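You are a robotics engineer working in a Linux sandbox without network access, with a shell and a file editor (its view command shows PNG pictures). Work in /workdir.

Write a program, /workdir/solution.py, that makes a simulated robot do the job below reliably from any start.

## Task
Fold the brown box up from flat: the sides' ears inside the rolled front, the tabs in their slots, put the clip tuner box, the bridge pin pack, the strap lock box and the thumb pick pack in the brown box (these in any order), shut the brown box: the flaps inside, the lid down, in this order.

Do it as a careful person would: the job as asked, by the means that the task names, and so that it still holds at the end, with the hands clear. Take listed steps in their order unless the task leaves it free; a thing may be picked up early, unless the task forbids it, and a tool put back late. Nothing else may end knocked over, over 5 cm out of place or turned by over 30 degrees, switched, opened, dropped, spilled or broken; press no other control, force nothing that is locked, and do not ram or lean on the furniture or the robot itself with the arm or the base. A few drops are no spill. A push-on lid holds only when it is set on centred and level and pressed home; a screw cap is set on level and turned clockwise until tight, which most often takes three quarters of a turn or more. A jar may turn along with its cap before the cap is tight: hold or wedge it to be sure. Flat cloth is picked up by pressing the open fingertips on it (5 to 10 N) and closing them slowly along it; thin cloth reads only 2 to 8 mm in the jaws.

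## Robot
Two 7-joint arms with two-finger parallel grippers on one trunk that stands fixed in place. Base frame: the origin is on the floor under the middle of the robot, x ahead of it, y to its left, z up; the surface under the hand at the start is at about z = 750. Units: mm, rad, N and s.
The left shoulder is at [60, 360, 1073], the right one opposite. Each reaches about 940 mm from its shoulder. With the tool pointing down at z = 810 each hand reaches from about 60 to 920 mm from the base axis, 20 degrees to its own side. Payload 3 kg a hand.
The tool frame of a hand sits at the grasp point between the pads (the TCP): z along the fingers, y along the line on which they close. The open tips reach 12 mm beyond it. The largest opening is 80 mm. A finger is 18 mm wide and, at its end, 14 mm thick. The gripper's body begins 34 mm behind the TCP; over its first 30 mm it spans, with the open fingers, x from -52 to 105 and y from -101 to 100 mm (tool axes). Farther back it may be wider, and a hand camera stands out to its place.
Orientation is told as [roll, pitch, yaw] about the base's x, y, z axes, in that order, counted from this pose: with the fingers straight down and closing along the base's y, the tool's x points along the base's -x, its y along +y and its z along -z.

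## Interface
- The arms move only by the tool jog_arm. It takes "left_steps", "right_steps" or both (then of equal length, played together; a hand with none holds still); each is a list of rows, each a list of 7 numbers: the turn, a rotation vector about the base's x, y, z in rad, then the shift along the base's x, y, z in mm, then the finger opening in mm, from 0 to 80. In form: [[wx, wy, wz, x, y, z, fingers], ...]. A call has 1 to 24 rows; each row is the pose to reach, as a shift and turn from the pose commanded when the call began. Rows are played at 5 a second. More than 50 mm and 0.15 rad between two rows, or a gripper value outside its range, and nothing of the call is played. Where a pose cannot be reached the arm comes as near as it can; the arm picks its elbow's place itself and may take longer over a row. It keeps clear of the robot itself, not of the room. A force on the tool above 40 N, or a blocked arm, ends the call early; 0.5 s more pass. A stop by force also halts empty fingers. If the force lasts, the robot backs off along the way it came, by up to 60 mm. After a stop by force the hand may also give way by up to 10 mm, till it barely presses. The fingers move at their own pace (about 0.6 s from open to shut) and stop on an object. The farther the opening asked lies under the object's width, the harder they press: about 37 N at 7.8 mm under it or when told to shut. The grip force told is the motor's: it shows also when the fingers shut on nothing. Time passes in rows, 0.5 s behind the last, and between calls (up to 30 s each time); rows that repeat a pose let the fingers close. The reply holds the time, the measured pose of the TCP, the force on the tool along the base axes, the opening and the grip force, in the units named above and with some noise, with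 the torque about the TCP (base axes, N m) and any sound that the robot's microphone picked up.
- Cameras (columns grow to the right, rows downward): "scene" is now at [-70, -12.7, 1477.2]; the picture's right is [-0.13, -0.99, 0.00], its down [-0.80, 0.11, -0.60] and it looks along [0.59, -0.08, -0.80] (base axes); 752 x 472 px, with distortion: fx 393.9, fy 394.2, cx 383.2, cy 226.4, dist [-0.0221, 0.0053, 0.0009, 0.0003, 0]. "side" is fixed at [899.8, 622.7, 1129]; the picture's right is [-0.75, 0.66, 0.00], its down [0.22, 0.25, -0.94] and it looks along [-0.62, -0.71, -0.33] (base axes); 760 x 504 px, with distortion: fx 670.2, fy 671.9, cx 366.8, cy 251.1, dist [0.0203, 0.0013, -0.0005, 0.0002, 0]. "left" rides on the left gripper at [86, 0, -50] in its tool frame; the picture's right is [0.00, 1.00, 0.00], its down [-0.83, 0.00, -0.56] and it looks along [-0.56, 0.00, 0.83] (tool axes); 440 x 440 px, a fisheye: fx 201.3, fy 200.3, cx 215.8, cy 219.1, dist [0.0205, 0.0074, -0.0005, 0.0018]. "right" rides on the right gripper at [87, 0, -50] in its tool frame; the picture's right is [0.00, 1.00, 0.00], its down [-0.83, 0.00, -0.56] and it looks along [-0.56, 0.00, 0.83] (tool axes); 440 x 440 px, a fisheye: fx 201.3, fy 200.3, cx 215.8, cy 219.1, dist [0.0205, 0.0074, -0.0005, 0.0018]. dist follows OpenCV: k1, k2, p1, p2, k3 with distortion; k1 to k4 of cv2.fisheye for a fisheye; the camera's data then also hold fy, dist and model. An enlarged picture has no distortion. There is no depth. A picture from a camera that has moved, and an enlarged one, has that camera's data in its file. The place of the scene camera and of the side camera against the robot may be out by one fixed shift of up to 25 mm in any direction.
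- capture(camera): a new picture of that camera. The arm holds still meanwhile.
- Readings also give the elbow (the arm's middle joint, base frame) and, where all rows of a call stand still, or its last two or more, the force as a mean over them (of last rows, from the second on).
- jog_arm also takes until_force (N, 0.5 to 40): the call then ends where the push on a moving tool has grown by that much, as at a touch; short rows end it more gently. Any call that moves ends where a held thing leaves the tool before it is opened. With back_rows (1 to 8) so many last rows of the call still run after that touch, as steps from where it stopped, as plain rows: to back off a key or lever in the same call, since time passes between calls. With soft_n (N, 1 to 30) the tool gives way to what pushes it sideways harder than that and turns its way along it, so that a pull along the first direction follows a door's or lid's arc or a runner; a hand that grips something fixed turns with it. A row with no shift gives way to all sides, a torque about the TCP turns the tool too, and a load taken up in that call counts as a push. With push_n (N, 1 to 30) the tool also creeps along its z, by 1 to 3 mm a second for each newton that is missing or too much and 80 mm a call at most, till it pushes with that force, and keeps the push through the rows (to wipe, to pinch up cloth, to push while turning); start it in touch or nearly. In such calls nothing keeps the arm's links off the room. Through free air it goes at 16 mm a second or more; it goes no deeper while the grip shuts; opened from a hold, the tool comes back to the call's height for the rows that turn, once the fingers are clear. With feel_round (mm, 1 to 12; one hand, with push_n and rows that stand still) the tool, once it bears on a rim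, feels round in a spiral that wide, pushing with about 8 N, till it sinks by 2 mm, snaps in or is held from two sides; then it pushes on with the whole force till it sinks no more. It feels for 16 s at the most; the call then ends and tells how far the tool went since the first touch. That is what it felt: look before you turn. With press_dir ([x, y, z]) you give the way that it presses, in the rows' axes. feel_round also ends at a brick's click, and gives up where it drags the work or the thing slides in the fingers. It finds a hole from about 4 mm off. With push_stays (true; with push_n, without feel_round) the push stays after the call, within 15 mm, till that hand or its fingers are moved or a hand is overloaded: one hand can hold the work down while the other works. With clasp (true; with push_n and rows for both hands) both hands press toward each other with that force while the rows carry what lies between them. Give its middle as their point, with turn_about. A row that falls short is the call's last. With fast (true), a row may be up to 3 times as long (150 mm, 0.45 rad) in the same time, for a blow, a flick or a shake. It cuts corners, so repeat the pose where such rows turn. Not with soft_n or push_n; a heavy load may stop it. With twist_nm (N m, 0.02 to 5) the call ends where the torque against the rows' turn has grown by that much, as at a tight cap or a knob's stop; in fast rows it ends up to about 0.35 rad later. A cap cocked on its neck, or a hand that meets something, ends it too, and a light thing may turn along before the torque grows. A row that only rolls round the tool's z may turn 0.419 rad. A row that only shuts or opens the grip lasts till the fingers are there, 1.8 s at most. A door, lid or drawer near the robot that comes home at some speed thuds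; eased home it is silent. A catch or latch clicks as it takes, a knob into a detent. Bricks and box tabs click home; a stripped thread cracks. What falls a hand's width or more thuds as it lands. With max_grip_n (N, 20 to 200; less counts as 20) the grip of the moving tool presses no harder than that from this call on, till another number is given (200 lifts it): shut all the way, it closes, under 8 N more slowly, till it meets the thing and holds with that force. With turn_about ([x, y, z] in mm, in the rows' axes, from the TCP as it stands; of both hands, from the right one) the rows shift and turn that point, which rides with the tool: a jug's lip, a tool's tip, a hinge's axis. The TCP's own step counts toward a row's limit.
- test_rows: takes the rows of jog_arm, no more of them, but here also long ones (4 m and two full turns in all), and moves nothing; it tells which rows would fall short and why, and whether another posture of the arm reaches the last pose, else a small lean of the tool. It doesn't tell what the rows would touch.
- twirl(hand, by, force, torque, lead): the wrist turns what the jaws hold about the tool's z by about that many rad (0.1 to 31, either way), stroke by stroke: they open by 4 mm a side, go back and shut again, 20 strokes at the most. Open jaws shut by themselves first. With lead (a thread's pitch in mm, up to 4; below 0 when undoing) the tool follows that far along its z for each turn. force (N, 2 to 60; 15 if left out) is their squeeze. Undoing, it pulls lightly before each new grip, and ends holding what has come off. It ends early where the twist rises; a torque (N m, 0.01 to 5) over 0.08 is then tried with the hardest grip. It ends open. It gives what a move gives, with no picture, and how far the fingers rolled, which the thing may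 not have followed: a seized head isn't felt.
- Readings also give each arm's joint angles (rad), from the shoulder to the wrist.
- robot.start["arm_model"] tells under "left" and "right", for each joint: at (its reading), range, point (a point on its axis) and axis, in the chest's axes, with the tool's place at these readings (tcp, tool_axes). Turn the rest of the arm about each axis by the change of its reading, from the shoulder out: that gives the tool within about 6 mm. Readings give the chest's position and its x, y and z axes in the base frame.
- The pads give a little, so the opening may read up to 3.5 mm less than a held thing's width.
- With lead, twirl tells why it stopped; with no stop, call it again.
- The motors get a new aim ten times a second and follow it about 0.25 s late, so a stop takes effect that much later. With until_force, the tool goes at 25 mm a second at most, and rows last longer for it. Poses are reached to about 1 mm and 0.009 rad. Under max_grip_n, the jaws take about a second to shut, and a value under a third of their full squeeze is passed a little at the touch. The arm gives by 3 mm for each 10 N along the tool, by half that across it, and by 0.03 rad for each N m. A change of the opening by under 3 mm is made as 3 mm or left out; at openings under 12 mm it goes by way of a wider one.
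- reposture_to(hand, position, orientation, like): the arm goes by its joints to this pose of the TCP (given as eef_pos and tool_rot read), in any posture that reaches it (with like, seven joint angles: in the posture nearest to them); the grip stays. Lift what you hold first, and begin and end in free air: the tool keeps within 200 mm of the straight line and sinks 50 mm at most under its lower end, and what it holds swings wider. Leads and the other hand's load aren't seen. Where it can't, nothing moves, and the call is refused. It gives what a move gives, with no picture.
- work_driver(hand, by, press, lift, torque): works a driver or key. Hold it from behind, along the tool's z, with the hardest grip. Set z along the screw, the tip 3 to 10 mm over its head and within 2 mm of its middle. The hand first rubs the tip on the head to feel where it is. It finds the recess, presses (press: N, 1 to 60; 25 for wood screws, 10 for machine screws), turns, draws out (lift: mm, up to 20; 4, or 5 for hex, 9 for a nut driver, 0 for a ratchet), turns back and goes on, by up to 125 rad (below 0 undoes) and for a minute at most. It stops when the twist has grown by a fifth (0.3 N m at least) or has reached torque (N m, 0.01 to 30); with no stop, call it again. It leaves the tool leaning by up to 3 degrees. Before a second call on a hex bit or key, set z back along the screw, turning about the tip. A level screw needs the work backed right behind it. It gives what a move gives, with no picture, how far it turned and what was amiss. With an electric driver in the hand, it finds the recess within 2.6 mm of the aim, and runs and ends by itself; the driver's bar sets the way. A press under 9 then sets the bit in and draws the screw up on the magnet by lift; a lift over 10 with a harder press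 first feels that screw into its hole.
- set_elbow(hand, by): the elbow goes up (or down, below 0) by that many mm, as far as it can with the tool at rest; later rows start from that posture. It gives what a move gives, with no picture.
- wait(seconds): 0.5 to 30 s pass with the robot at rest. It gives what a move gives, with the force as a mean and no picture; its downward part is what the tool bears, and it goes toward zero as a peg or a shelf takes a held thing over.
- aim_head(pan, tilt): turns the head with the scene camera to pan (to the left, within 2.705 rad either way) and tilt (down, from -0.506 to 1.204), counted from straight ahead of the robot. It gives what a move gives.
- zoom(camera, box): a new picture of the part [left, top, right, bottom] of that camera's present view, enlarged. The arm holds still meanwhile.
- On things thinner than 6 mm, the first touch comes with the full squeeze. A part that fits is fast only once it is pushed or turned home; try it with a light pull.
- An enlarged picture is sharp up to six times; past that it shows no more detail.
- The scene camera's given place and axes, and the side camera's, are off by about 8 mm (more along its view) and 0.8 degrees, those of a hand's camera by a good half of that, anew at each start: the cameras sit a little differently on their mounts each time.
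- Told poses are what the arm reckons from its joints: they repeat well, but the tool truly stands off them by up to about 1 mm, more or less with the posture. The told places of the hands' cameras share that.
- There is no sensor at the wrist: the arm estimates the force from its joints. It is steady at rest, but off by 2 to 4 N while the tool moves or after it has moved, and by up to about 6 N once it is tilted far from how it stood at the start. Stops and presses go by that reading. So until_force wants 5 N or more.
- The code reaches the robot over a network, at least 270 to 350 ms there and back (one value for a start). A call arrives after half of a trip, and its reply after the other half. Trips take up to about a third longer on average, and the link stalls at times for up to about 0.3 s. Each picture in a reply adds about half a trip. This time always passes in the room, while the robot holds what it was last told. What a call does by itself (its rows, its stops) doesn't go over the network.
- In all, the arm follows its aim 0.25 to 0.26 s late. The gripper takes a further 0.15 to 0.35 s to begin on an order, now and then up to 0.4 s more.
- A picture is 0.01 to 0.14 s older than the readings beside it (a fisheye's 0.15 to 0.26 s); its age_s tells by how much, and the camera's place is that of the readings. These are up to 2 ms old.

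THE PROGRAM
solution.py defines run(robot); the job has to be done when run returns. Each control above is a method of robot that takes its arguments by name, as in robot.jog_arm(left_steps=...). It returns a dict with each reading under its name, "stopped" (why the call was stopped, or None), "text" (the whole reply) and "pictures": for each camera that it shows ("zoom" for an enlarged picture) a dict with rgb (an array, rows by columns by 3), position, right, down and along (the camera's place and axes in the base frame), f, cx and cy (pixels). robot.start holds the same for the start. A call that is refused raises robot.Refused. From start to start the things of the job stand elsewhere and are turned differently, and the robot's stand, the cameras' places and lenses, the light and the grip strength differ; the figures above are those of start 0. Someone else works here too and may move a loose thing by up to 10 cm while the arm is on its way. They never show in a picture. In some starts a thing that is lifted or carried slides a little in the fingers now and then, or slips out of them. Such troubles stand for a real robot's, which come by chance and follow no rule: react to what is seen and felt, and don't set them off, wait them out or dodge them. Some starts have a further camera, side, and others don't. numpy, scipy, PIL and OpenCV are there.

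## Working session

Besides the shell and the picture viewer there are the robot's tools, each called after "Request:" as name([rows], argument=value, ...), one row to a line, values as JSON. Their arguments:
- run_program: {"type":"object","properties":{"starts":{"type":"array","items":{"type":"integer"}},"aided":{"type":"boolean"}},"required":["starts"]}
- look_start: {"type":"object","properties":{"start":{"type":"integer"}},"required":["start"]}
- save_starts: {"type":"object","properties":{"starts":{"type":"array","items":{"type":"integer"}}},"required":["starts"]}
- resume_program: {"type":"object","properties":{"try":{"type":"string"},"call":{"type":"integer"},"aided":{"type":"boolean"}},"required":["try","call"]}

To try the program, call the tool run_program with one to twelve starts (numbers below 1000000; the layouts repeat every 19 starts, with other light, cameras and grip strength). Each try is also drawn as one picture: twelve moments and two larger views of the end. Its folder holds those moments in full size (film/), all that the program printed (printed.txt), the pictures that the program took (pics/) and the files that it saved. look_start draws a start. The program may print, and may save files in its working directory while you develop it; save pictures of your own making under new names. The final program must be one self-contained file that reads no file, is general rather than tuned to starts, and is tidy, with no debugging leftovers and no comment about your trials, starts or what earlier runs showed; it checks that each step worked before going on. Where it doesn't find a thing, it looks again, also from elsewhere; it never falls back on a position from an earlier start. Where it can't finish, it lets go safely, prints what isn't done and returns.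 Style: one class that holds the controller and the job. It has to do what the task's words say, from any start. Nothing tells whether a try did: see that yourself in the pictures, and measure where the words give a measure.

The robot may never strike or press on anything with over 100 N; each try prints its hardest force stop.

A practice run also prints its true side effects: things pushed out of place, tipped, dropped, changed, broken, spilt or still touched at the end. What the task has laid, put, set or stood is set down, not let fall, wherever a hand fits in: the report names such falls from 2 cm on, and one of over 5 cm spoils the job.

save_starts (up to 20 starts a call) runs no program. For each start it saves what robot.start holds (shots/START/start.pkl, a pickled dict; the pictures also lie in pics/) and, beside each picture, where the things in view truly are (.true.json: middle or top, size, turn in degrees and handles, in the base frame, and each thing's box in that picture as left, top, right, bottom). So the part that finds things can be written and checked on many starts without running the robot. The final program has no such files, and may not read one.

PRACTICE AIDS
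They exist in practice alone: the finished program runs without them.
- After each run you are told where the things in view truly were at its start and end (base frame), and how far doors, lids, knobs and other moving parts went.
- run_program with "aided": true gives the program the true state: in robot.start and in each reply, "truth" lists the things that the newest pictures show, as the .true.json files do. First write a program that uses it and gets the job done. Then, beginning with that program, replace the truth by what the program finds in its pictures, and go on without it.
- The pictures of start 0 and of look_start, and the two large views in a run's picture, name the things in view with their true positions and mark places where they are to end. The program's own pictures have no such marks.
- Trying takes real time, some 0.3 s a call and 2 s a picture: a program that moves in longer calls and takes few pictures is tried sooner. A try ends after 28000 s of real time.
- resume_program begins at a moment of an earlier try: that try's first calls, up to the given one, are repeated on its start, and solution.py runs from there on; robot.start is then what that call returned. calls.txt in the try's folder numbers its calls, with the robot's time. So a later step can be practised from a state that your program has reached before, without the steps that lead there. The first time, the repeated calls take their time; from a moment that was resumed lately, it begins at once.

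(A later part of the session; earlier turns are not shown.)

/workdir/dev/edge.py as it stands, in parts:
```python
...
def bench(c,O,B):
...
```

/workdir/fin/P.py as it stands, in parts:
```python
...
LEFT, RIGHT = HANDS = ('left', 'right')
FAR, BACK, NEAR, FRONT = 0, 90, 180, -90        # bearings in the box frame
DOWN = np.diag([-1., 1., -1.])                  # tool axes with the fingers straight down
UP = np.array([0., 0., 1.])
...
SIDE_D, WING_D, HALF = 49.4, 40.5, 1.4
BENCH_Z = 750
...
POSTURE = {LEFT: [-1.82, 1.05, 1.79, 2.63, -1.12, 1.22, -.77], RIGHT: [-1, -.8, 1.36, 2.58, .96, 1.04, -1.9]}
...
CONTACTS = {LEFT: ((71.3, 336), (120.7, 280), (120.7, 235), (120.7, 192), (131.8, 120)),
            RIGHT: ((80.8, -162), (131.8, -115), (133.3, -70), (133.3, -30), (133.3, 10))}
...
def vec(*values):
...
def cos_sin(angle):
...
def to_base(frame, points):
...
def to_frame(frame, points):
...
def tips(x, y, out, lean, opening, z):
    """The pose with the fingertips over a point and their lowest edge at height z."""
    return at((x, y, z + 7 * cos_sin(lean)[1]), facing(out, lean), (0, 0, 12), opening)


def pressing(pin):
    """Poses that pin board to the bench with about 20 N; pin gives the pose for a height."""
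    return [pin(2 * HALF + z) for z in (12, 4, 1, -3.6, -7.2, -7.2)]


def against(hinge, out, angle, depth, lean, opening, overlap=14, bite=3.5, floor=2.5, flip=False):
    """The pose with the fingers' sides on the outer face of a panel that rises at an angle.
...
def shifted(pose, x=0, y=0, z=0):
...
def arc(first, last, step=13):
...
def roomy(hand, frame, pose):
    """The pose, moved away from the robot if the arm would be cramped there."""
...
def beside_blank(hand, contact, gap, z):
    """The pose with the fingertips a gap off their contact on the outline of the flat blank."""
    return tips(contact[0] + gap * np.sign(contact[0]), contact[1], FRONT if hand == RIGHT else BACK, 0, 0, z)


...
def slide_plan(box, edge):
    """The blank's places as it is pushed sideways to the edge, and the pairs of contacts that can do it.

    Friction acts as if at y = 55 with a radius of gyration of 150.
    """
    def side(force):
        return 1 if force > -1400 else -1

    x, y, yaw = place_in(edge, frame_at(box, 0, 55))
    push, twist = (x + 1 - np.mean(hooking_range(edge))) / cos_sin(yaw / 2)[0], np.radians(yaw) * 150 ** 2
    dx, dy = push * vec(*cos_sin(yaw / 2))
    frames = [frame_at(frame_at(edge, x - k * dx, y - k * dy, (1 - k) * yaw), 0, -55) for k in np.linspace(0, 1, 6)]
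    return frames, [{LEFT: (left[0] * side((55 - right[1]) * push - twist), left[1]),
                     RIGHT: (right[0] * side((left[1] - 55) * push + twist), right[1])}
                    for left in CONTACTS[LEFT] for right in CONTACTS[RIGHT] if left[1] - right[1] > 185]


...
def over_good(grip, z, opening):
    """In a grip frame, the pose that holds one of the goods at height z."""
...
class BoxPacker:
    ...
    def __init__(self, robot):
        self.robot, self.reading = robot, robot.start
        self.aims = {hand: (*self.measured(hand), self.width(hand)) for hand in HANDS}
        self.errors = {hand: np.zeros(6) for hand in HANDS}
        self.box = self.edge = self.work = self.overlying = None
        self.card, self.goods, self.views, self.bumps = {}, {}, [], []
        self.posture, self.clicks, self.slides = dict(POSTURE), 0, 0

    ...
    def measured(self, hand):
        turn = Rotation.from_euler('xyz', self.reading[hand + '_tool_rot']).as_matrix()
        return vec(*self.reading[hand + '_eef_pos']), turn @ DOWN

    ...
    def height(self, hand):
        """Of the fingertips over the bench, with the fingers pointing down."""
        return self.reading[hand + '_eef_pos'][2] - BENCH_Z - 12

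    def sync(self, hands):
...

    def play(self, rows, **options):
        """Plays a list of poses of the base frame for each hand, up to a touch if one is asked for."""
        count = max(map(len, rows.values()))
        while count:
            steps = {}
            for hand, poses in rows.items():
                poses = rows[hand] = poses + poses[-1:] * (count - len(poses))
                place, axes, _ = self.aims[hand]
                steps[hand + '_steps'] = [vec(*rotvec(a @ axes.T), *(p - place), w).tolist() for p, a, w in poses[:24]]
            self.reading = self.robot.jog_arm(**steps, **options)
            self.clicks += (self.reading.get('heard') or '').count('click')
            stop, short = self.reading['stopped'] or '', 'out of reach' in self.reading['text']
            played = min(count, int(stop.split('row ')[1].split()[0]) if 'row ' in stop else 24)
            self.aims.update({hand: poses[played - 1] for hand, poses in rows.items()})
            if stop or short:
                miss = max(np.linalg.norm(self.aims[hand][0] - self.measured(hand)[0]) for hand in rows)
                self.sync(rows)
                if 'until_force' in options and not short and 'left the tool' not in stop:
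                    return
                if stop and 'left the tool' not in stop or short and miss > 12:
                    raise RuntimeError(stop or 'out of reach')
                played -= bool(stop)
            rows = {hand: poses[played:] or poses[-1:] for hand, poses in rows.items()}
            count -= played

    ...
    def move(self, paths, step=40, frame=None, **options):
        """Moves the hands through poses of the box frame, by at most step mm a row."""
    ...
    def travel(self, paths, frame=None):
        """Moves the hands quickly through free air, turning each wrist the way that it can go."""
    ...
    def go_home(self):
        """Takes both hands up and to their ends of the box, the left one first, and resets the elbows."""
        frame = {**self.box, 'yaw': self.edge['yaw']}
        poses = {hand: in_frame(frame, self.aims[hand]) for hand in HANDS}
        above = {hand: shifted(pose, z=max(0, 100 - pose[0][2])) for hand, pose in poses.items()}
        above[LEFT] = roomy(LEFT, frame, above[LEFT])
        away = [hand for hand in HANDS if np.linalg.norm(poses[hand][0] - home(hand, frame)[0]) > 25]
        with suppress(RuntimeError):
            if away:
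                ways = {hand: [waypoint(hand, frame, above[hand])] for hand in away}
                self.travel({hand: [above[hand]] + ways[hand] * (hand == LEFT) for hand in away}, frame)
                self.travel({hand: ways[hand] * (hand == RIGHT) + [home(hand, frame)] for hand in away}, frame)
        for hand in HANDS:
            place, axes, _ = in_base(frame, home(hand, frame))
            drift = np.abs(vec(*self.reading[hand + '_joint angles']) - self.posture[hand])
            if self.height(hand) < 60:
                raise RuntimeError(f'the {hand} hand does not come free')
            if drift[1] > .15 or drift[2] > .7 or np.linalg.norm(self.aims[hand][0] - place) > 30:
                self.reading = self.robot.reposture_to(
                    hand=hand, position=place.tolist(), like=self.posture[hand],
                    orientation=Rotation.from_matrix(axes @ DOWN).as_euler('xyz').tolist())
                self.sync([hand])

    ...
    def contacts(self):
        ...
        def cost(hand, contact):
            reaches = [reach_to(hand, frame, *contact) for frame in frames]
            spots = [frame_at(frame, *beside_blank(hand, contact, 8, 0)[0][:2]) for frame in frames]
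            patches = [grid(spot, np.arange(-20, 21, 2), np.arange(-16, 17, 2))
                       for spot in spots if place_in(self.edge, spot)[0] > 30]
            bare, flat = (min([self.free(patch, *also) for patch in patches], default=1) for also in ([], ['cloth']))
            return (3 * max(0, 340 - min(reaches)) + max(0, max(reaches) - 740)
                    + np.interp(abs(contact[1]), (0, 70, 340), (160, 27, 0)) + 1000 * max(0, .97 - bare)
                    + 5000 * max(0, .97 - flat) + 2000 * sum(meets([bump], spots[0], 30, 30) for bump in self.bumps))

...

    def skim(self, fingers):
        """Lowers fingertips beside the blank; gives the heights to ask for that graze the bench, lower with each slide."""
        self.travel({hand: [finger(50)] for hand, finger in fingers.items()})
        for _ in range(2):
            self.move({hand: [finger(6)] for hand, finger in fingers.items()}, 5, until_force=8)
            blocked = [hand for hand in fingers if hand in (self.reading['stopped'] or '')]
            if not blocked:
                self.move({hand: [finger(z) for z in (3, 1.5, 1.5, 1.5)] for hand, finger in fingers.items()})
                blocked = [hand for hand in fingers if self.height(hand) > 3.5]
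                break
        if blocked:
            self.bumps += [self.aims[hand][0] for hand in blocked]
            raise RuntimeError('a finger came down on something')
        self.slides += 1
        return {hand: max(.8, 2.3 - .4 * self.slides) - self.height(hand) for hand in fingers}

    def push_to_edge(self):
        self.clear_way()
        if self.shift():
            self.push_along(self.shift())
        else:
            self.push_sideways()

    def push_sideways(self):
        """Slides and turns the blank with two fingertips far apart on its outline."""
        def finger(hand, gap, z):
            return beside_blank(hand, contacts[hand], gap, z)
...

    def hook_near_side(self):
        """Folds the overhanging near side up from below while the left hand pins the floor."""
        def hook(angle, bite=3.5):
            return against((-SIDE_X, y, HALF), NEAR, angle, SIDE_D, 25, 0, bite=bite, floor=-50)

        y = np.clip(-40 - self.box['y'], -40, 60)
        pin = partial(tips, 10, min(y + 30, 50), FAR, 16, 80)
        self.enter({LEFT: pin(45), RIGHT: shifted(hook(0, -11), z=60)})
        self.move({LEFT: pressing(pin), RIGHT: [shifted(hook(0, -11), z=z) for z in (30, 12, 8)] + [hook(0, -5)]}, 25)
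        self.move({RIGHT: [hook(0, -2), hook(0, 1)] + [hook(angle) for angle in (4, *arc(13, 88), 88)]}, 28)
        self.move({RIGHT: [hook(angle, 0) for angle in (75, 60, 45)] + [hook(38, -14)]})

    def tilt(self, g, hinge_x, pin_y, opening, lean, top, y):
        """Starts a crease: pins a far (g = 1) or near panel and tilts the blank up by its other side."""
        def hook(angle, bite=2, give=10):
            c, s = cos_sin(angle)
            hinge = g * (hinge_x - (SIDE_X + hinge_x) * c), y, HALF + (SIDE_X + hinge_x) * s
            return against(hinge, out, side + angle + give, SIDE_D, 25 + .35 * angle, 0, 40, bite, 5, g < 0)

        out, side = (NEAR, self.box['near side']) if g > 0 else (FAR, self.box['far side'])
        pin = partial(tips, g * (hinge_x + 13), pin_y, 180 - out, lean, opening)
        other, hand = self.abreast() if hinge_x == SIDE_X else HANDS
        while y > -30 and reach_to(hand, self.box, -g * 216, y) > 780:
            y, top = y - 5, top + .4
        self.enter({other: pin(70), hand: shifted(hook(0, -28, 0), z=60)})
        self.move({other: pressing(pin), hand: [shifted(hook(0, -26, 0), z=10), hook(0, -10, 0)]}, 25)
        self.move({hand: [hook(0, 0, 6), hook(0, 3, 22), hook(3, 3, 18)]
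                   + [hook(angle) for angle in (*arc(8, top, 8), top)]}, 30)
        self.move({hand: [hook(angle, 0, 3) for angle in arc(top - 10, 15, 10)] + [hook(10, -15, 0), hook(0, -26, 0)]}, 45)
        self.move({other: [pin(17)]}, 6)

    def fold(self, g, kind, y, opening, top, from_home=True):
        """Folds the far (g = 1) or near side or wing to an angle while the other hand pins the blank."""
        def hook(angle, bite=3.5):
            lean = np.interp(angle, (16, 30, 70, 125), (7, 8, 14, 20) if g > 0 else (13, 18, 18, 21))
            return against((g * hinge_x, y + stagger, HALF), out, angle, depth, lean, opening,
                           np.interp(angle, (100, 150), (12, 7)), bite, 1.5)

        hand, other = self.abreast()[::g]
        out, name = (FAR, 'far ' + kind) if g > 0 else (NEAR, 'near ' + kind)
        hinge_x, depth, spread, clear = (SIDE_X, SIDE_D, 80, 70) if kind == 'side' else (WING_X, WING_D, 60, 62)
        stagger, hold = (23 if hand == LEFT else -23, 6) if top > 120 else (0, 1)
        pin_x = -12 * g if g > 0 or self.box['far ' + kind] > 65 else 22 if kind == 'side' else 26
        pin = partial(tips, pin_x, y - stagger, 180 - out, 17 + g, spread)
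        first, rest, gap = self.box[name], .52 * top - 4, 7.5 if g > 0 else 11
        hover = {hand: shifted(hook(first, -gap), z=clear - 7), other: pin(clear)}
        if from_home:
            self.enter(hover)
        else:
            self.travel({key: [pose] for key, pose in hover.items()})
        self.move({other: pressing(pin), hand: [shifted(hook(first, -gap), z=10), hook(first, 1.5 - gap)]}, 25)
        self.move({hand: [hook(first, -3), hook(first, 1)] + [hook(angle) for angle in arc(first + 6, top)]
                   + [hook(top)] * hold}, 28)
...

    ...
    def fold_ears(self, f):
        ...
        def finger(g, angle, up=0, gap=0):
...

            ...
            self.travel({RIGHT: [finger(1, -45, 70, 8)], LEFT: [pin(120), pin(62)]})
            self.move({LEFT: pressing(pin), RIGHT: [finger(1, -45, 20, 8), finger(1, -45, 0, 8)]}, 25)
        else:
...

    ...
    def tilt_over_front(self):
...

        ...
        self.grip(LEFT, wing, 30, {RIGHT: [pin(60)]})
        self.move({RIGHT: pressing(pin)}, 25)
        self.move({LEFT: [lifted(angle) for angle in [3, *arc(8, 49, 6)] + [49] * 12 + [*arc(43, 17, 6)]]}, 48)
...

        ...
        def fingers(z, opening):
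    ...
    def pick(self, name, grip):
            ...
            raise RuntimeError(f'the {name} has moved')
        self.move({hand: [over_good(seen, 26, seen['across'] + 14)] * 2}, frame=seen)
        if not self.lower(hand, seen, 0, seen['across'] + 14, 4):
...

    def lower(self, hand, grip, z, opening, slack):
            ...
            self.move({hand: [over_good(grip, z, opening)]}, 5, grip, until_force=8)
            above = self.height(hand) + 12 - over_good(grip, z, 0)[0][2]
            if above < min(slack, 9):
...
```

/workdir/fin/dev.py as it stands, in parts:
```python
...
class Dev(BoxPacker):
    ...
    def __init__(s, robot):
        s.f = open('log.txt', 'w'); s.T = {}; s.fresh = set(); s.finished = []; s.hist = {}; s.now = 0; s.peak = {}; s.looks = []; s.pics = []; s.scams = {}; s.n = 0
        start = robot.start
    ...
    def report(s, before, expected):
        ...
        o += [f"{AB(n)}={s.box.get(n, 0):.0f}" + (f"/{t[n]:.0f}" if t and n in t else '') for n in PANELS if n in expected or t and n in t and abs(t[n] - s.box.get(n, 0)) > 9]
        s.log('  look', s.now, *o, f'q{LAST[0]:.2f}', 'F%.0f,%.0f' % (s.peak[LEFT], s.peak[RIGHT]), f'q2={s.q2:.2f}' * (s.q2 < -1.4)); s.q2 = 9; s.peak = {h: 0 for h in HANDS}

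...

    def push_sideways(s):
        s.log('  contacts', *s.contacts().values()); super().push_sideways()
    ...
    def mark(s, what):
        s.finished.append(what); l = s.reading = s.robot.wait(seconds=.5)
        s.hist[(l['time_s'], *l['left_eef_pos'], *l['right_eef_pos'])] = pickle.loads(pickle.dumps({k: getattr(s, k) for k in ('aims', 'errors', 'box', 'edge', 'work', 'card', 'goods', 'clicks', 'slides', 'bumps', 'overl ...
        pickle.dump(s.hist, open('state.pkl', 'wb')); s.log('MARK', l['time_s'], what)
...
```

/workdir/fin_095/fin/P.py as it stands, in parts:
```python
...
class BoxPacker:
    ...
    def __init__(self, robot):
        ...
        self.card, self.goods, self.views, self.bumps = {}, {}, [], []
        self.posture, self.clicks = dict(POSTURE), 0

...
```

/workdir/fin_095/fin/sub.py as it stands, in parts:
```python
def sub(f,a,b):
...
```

```bash
cd /workdir/fin; cat > e3.py <<'E'
from sub import sub
sub('job.py',"""        self.robot, self.reading = robot, robot.start
""","""        self.robot, self.reading = robot, robot.start
        self.rise = dict.fromkeys(HANDS, 0)  # how much higher each hand truly stands than it is told
""")
sub('job.py',"self.posture, self.clicks, self.slides = dict(POSTURE), 0, 0","self.posture, self.clicks = dict(POSTURE), 0")
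sub('job.py',"return vec(*self.reading[hand + '_eef_pos']), turn @ DOWN","return self.reading[hand + '_eef_pos'] + self.rise[hand] * UP, turn @ DOWN")
sub('job.py','''        """Of the fingertips over the bench, with the fingers pointing down."""
        return self.reading[hand + '_eef_pos'][2] - BENCH_Z - 12
''','''        """Of the fingertips' lowest edge over the bench."""
        place, axes = self.measured(hand)
        return place[2] - BENCH_Z + 12 * axes[2, 2] - 7 * abs(axes[2, 0])

    def touching(self, hand, level):
        """Corrects the height of a hand whose fingertips press on something at a known level; gives the change."""
        change = np.clip(self.rise[hand] + level - self.height(hand), -.5, 3) - self.rise[hand]
        self.rise[hand] += change
        self.aims[hand] = shifted(self.aims[hand], z=change)
        return change
''')
sub('job.py',"above = self.height(hand) + 12 - over_good(grip, z, 0)[0][2]","above = self.aims[hand][0][2] - BENCH_Z - over_good(grip, z, 0)[0][2]")
sub('job.py',"above = self.aims[hand][0][2] - BENCH_Z","above = self.measured(hand)[0][2] - BENCH_Z")
sub('job.py','''    def play(self, rows, **options):
        """Plays a list of poses of the base frame for each hand, up to a touch if one is asked for."""''','''    def play(self, rows, slack=12, **options):
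        """Plays a list of poses of the base frame for each hand, up to a touch if one is asked for.

        A hand may fall short of its last pose by slack.
        """''')
sub('job.py',"miss = max(np.linalg.norm(self.aims[hand][0] - self.measured(hand)[0]) for hand in rows)","miss, hand = max((np.linalg.norm(self.aims[hand][0] - self.measured(hand)[0]), hand) for hand in rows)")
sub('job.py',"""short and miss > 12:
                    raise RuntimeError(stop or 'out of reach')""","""short and miss > slack:
                    raise RuntimeError(stop or f'out of reach of the {hand} hand')""")
sub('job.py',"[hook(angle) for angle in (*arc(8, top, 8), top)]}, 30)","[hook(angle) for angle in (*arc(8, top, 8), top)]}, 30, slack=35)")
s=open('job.py').read()
a=s.index('    def skim(self, fingers):'); b=s.index('    def push_to_edge(self):')
s=s[:a]+'''    def skim(self, fingers):
        """Lowers fingertips beside the blank and feels for the bench; gives the heights to ask for that just clear it."""
        def poses(*heights):
            return {hand: [finger(z) for z in heights] for hand, finger in fingers.items()}

        try:
            self.travel({hand: [roomy(hand, self.box, finger(60)), finger(50)] for hand, finger in fingers.items()})
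            for _ in range(2):
                self.move(poses(6), 5, until_force=8)
                if not self.reading['stopped']:
                    break
            else:
                raise RuntimeError(self.reading['stopped'])
            self.move(poses(3, 0, -4, -4))
            for hand in fingers:
                if self.height(hand) > 3:
                    raise RuntimeError(f'the {hand} hand came down on something')
                if to_frame(self.edge, self.aims[hand][0])[0] > 12:
                    self.touching(hand, 0)
        except RuntimeError as trouble:
            self.bumps += [to_base(self.box, finger(0)[0]) for hand, finger in fingers.items() if hand in str(trouble)]
            raise
        self.move(poses(4, 1.5, 1.5))
        return {hand: 2.3 - self.height(hand) for hand in fingers}

'''+s[b:]
open('job.py','w').write(s)
sub('pose.py','''def pressing(pin):
    """Poses that pin board to the bench with about 20 N; pin gives the pose for a height."""
    return [pin(2 * HALF + z) for z in (12, 4, 1, -3.6, -7.2, -7.2)]


''','')
sub('pose.py',"z + 7 * cos_sin(lean)[1]), facing","z + 7 * abs(cos_sin(lean)[1])), facing")
sub('job.py','''    def hook_near_side(self):''','''    def pin_down(self, hand, pin, others):
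        """Pins board to the bench with about 20 N while the other hand moves; pin gives the pose for a height."""
        self.move({hand: [pin(z) for z in (15, 7, 4, -1, -4.4, -4.4)], **others}, 25)
        if self.touching(hand, 3.3) > .8:
            self.move({hand: [pin(-4.4)]})

    def hook_near_side(self):''')
sub('job.py',"self.move({LEFT: pressing(pin), RIGHT: [shifted(hook(0, -11), z=z) for z in (30, 12, 8)] + [hook(0, -5)]}, 25)","self.pin_down(LEFT, pin, {RIGHT: [shifted(hook(0, -11), z=z) for z in (30, 12, 8)] + [hook(0, -5)]})")
sub('job.py',"self.move({other: pressing(pin), hand: [shifted(hook(0, -26, 0), z=10), hook(0, -10, 0)]}, 25)","self.pin_down(other, pin, {hand: [shifted(hook(0, -26, 0), z=10), hook(0, -10, 0)]})")
sub('job.py',"self.move({other: pressing(pin), hand: [shifted(hook(first, -gap), z=10), hook(first, 1.5 - gap)]}, 25)","self.pin_down(other, pin, {hand: [shifted(hook(first, -gap), z=10), hook(first, 1.5 - gap)]})")
sub('job.py',"self.move({LEFT: pressing(pin), RIGHT: [finger(1, -45, 20, 8), finger(1, -45, 0, 8)]}, 25)","self.pin_down(LEFT, pin, {RIGHT: [finger(1, -45, 20, 8), finger(1, -45, 0, 8)]})")
sub('job.py',"self.move({RIGHT: pressing(pin)}, 25)","self.pin_down(RIGHT, pin, {})")
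# contacts
sub('job.py',"return (3 * max(0, 340 - min(reaches)) + max(0, max(reaches) - 740)","return (np.interp(min(reaches), (0, 295, 340), (5000, 135, 0)) + max(0, max(reaches) - 740)")
sub('pose.py',"for right in CONTACTS[RIGHT] if left[1] - right[1] > 185]","for right in CONTACTS[RIGHT] if left[1] - right[1] > 145]")
sub('pose.py',"""    return tips(contact[0] + gap * np.sign(contact[0]), contact[1], FRONT if hand == RIGHT else BACK, 0, 0, z)""","""    x, y = contact
    return tips(x + gap * np.sign(x), y, FRONT if hand == RIGHT else BACK, -12 * (hand == LEFT and x < 0), 0, z)""")
sub('job.py',"self.move({hand: [over_good(seen, 26, seen['across'] + 14)] * 2}, frame=seen)","self.move({hand: [over_good(seen, z, seen['across'] + 14) for z in (61, 61, 50, 26, 26)]}, frame=seen)")
sub('job.py',"if self.height(hand) < 60:","if self.height(hand) < 20:")
sub('dev.py',"'clicks', 'slides', 'bumps',","'clicks', 'rise', 'bumps',")
sub('dev.py',"    def push_sideways(s):","""    def touching(s, hand, level):
        s.touches.append(f"{hand[0]}{level - s.height(hand) + s.rise[hand]:+.1f}/{s.reading[hand + '_ft_force'][2]:.0f}N"); return super().touching(hand, level)

    def push_sideways(s):""")
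sub('dev.py',"s.looks = []; s.pics","s.touches = []; s.looks = []; s.pics")
sub('dev.py',"f'q2={s.q2:.2f}' * (s.q2 < -1.4)); s.q2 = 9;","f'q2={s.q2:.2f}' * (s.q2 < -1.6), *s.touches); s.touches = []; s.q2 = 9;")
E
python3 e3.py; rm e3.py; grep -n "pressing" *.py | grep -v "^P.py\|^k"; grep -n "roomy\|out of reach" ../runs/098_start69/calls.txt | head -3; tail -12 ../runs/098_start69/calls.txt; cat probe.py
```

```text
44 107.3 s jog_arm
45 108.8 s jog_arm
46 109.9 s jog_arm
47 111.0 s set_elbow
48 112.5 s jog_arm
49 113.8 s jog_arm
50 114.8 s jog_arm
51 115.8 s set_elbow
52 117.5 s jog_arm
53 118.7 s jog_arm
54 119.7 s jog_arm
55 120.0 s zoom

def probe(s):
    import re
    R = pickle.load(open('/tmp/segs.pkl', 'rb')); s.box = dict(x=440, y=-60, yaw=0); s.edge = dict(x=280, y=-60, yaw=0); out = {}
    for elbow in (False, True):
        s.posture[RIGHT] = ELBOW_OUT if elbow else POSTURE[RIGHT]; s.go_home()
        for n, segs in R.items():
            for k, (tag, e, box, rows) in enumerate(segs):
                if e != elbow or not re.search(ONLY, tag): continue
                for name, (dx, dy, yaw) in VARIANTS.items():
                    if name != '0' and re.search('park|pack|bring|start', tag) or elbow and yaw > 0 and 0: continue
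                    if re.search('flap|lid|near side44|push', tag): yaw = yaw / 3
                    new = frame_at(box, dx, dy, yaw); kw = {}
                    for i, hand in enumerate(HANDS):
                        place, axes, _ = s.aims[hand]; P = [in_base(new, in_frame(box, (*row[i], 40))) for row in rows]
                        kw[hand + '_steps'] = [vec(*rotvec(a @ axes.T), *(p - place), w).tolist() for p, a, w in P]
                    try: t = s.robot.r.test_rows(**kw)['text']
                    except s.robot.Refused as x: t = 'REFUSED ' + str(x)
                    out[n, k, tag, name] = t, [[in_frame(box, (*row[i], 0)) for i in (0, 1)] for row in rows]
    pickle.dump(out, open('/tmp/probe.pkl', 'wb'))
    raise SystemExit
Dev.fold_up = probe
ONLY = '.'
VARIANTS = {'0': (0, 0, 0), '+': (0, 40, 5), '-': (0, -40, 5)}
```

```bash
cd /workdir/fin && ls -la && cat mk.sh && wc -l geo.py see.py pose.py job.py dev.py
```

```text
total 348
drwxr-xr-x  3 agent agent  4096 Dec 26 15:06 .
drwxr-xr-x 15 agent agent  4096 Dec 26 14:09 ..
-rw-r--r--  1 agent agent 78653 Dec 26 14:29 P.py
-rw-r--r--  1 agent agent  9809 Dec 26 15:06 dev.py
-rw-r--r--  1 agent agent  4732 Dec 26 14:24 geo.py
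-rw-r--r--  1 agent agent 47469 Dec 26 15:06 job.py
-rw-r--r--  1 agent agent  2361 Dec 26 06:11 kb.py
-rw-r--r--  1 agent agent  2233 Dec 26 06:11 kc.py
-rw-r--r--  1 agent agent  1746 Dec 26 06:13 kd.py
-rw-r--r--  1 agent agent  1364 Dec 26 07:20 ke.py
-rw-r--r--  1 agent agent   568 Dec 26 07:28 kf.py
-rw-r--r--  1 agent agent   908 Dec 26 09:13 kg.py
-rw-r--r--  1 agent agent   411 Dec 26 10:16 kh.py
-rw-r--r--  1 agent agent  2107 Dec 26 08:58 kmap.py
-rw-r--r--  1 agent agent  1451 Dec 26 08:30 krec.py
-rw-r--r--  1 agent agent  9068 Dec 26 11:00 ksim.py
-rwxr-xr-x  1 agent agent   359 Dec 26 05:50 mk.sh
drwxr-xr-x  2 agent agent  4096 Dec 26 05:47 old
-rw-r--r--  1 agent agent 10084 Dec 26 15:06 pose.py
-rw-r--r--  1 agent agent  1453 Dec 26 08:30 probe.py
-rw-r--r--  1 agent agent   780 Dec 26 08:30 pshow.py
-rw-r--r--  1 agent agent 17454 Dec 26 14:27 see.py
-rw-r--r--  1 agent agent  1847 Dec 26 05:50 show.py
-rw-r--r--  1 agent agent   129 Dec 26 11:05 sub.py
-rw-r--r--  1 agent agent 18061 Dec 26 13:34 surveys.pkl
-rw-r--r--  1 agent agent   838 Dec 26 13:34 t10.py
-rw-r--r--  1 agent agent   637 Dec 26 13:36 t11.py
-rw-r--r--  1 agent agent   563 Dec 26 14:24 t12.py
-rw-r--r--  1 agent agent  1100 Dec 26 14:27 t13.py
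-rw-r--r--  1 agent agent  1880 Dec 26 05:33 t3.py
-rw-r--r--  1 agent agent   815 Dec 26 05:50 t5.py
-rw-r--r--  1 agent agent  1562 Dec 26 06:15 t6.py
-rw-r--r--  1 agent agent  1231 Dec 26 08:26 t7.py
-rw-r--r--  1 agent agent   962 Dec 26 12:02 t8.py
-rw-r--r--  1 agent agent  1049 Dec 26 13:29 t9.py
-rw-r--r--  1 agent agent   941 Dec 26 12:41 top.py
-rw-r--r--  1 agent agent  1483 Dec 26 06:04 x1.py
-rw-r--r--  1 agent agent   714 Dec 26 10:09 x2.py
-rw-r--r--  1 agent agent   394 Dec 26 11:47 x3.py
-rw-r--r--  1 agent agent   804 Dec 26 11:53 x4.py
-rw-r--r--  1 agent agent   633 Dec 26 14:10 y1.py
-rw-r--r--  1 agent agent   704 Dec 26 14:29 y2.py
#!/bin/bash
# mk.sh            -> final program;  mk.sh dev ["python lines"] -> with the logging subclass
cd /workdir/fin; cat geo.py see.py pose.py job.py > P.py
if [ "$1" = dev ]; then (cat P.py dev.py; echo "$2") > ../solution.py; else cp P.py ../solution.py; fi
python3 -c "import ast;ast.parse(open('/workdir/solution.py').read())"; wc -l ../solution.py
  106 geo.py
  343 see.py
  239 pose.py
  855 job.py
  178 dev.py
 1721 total
```

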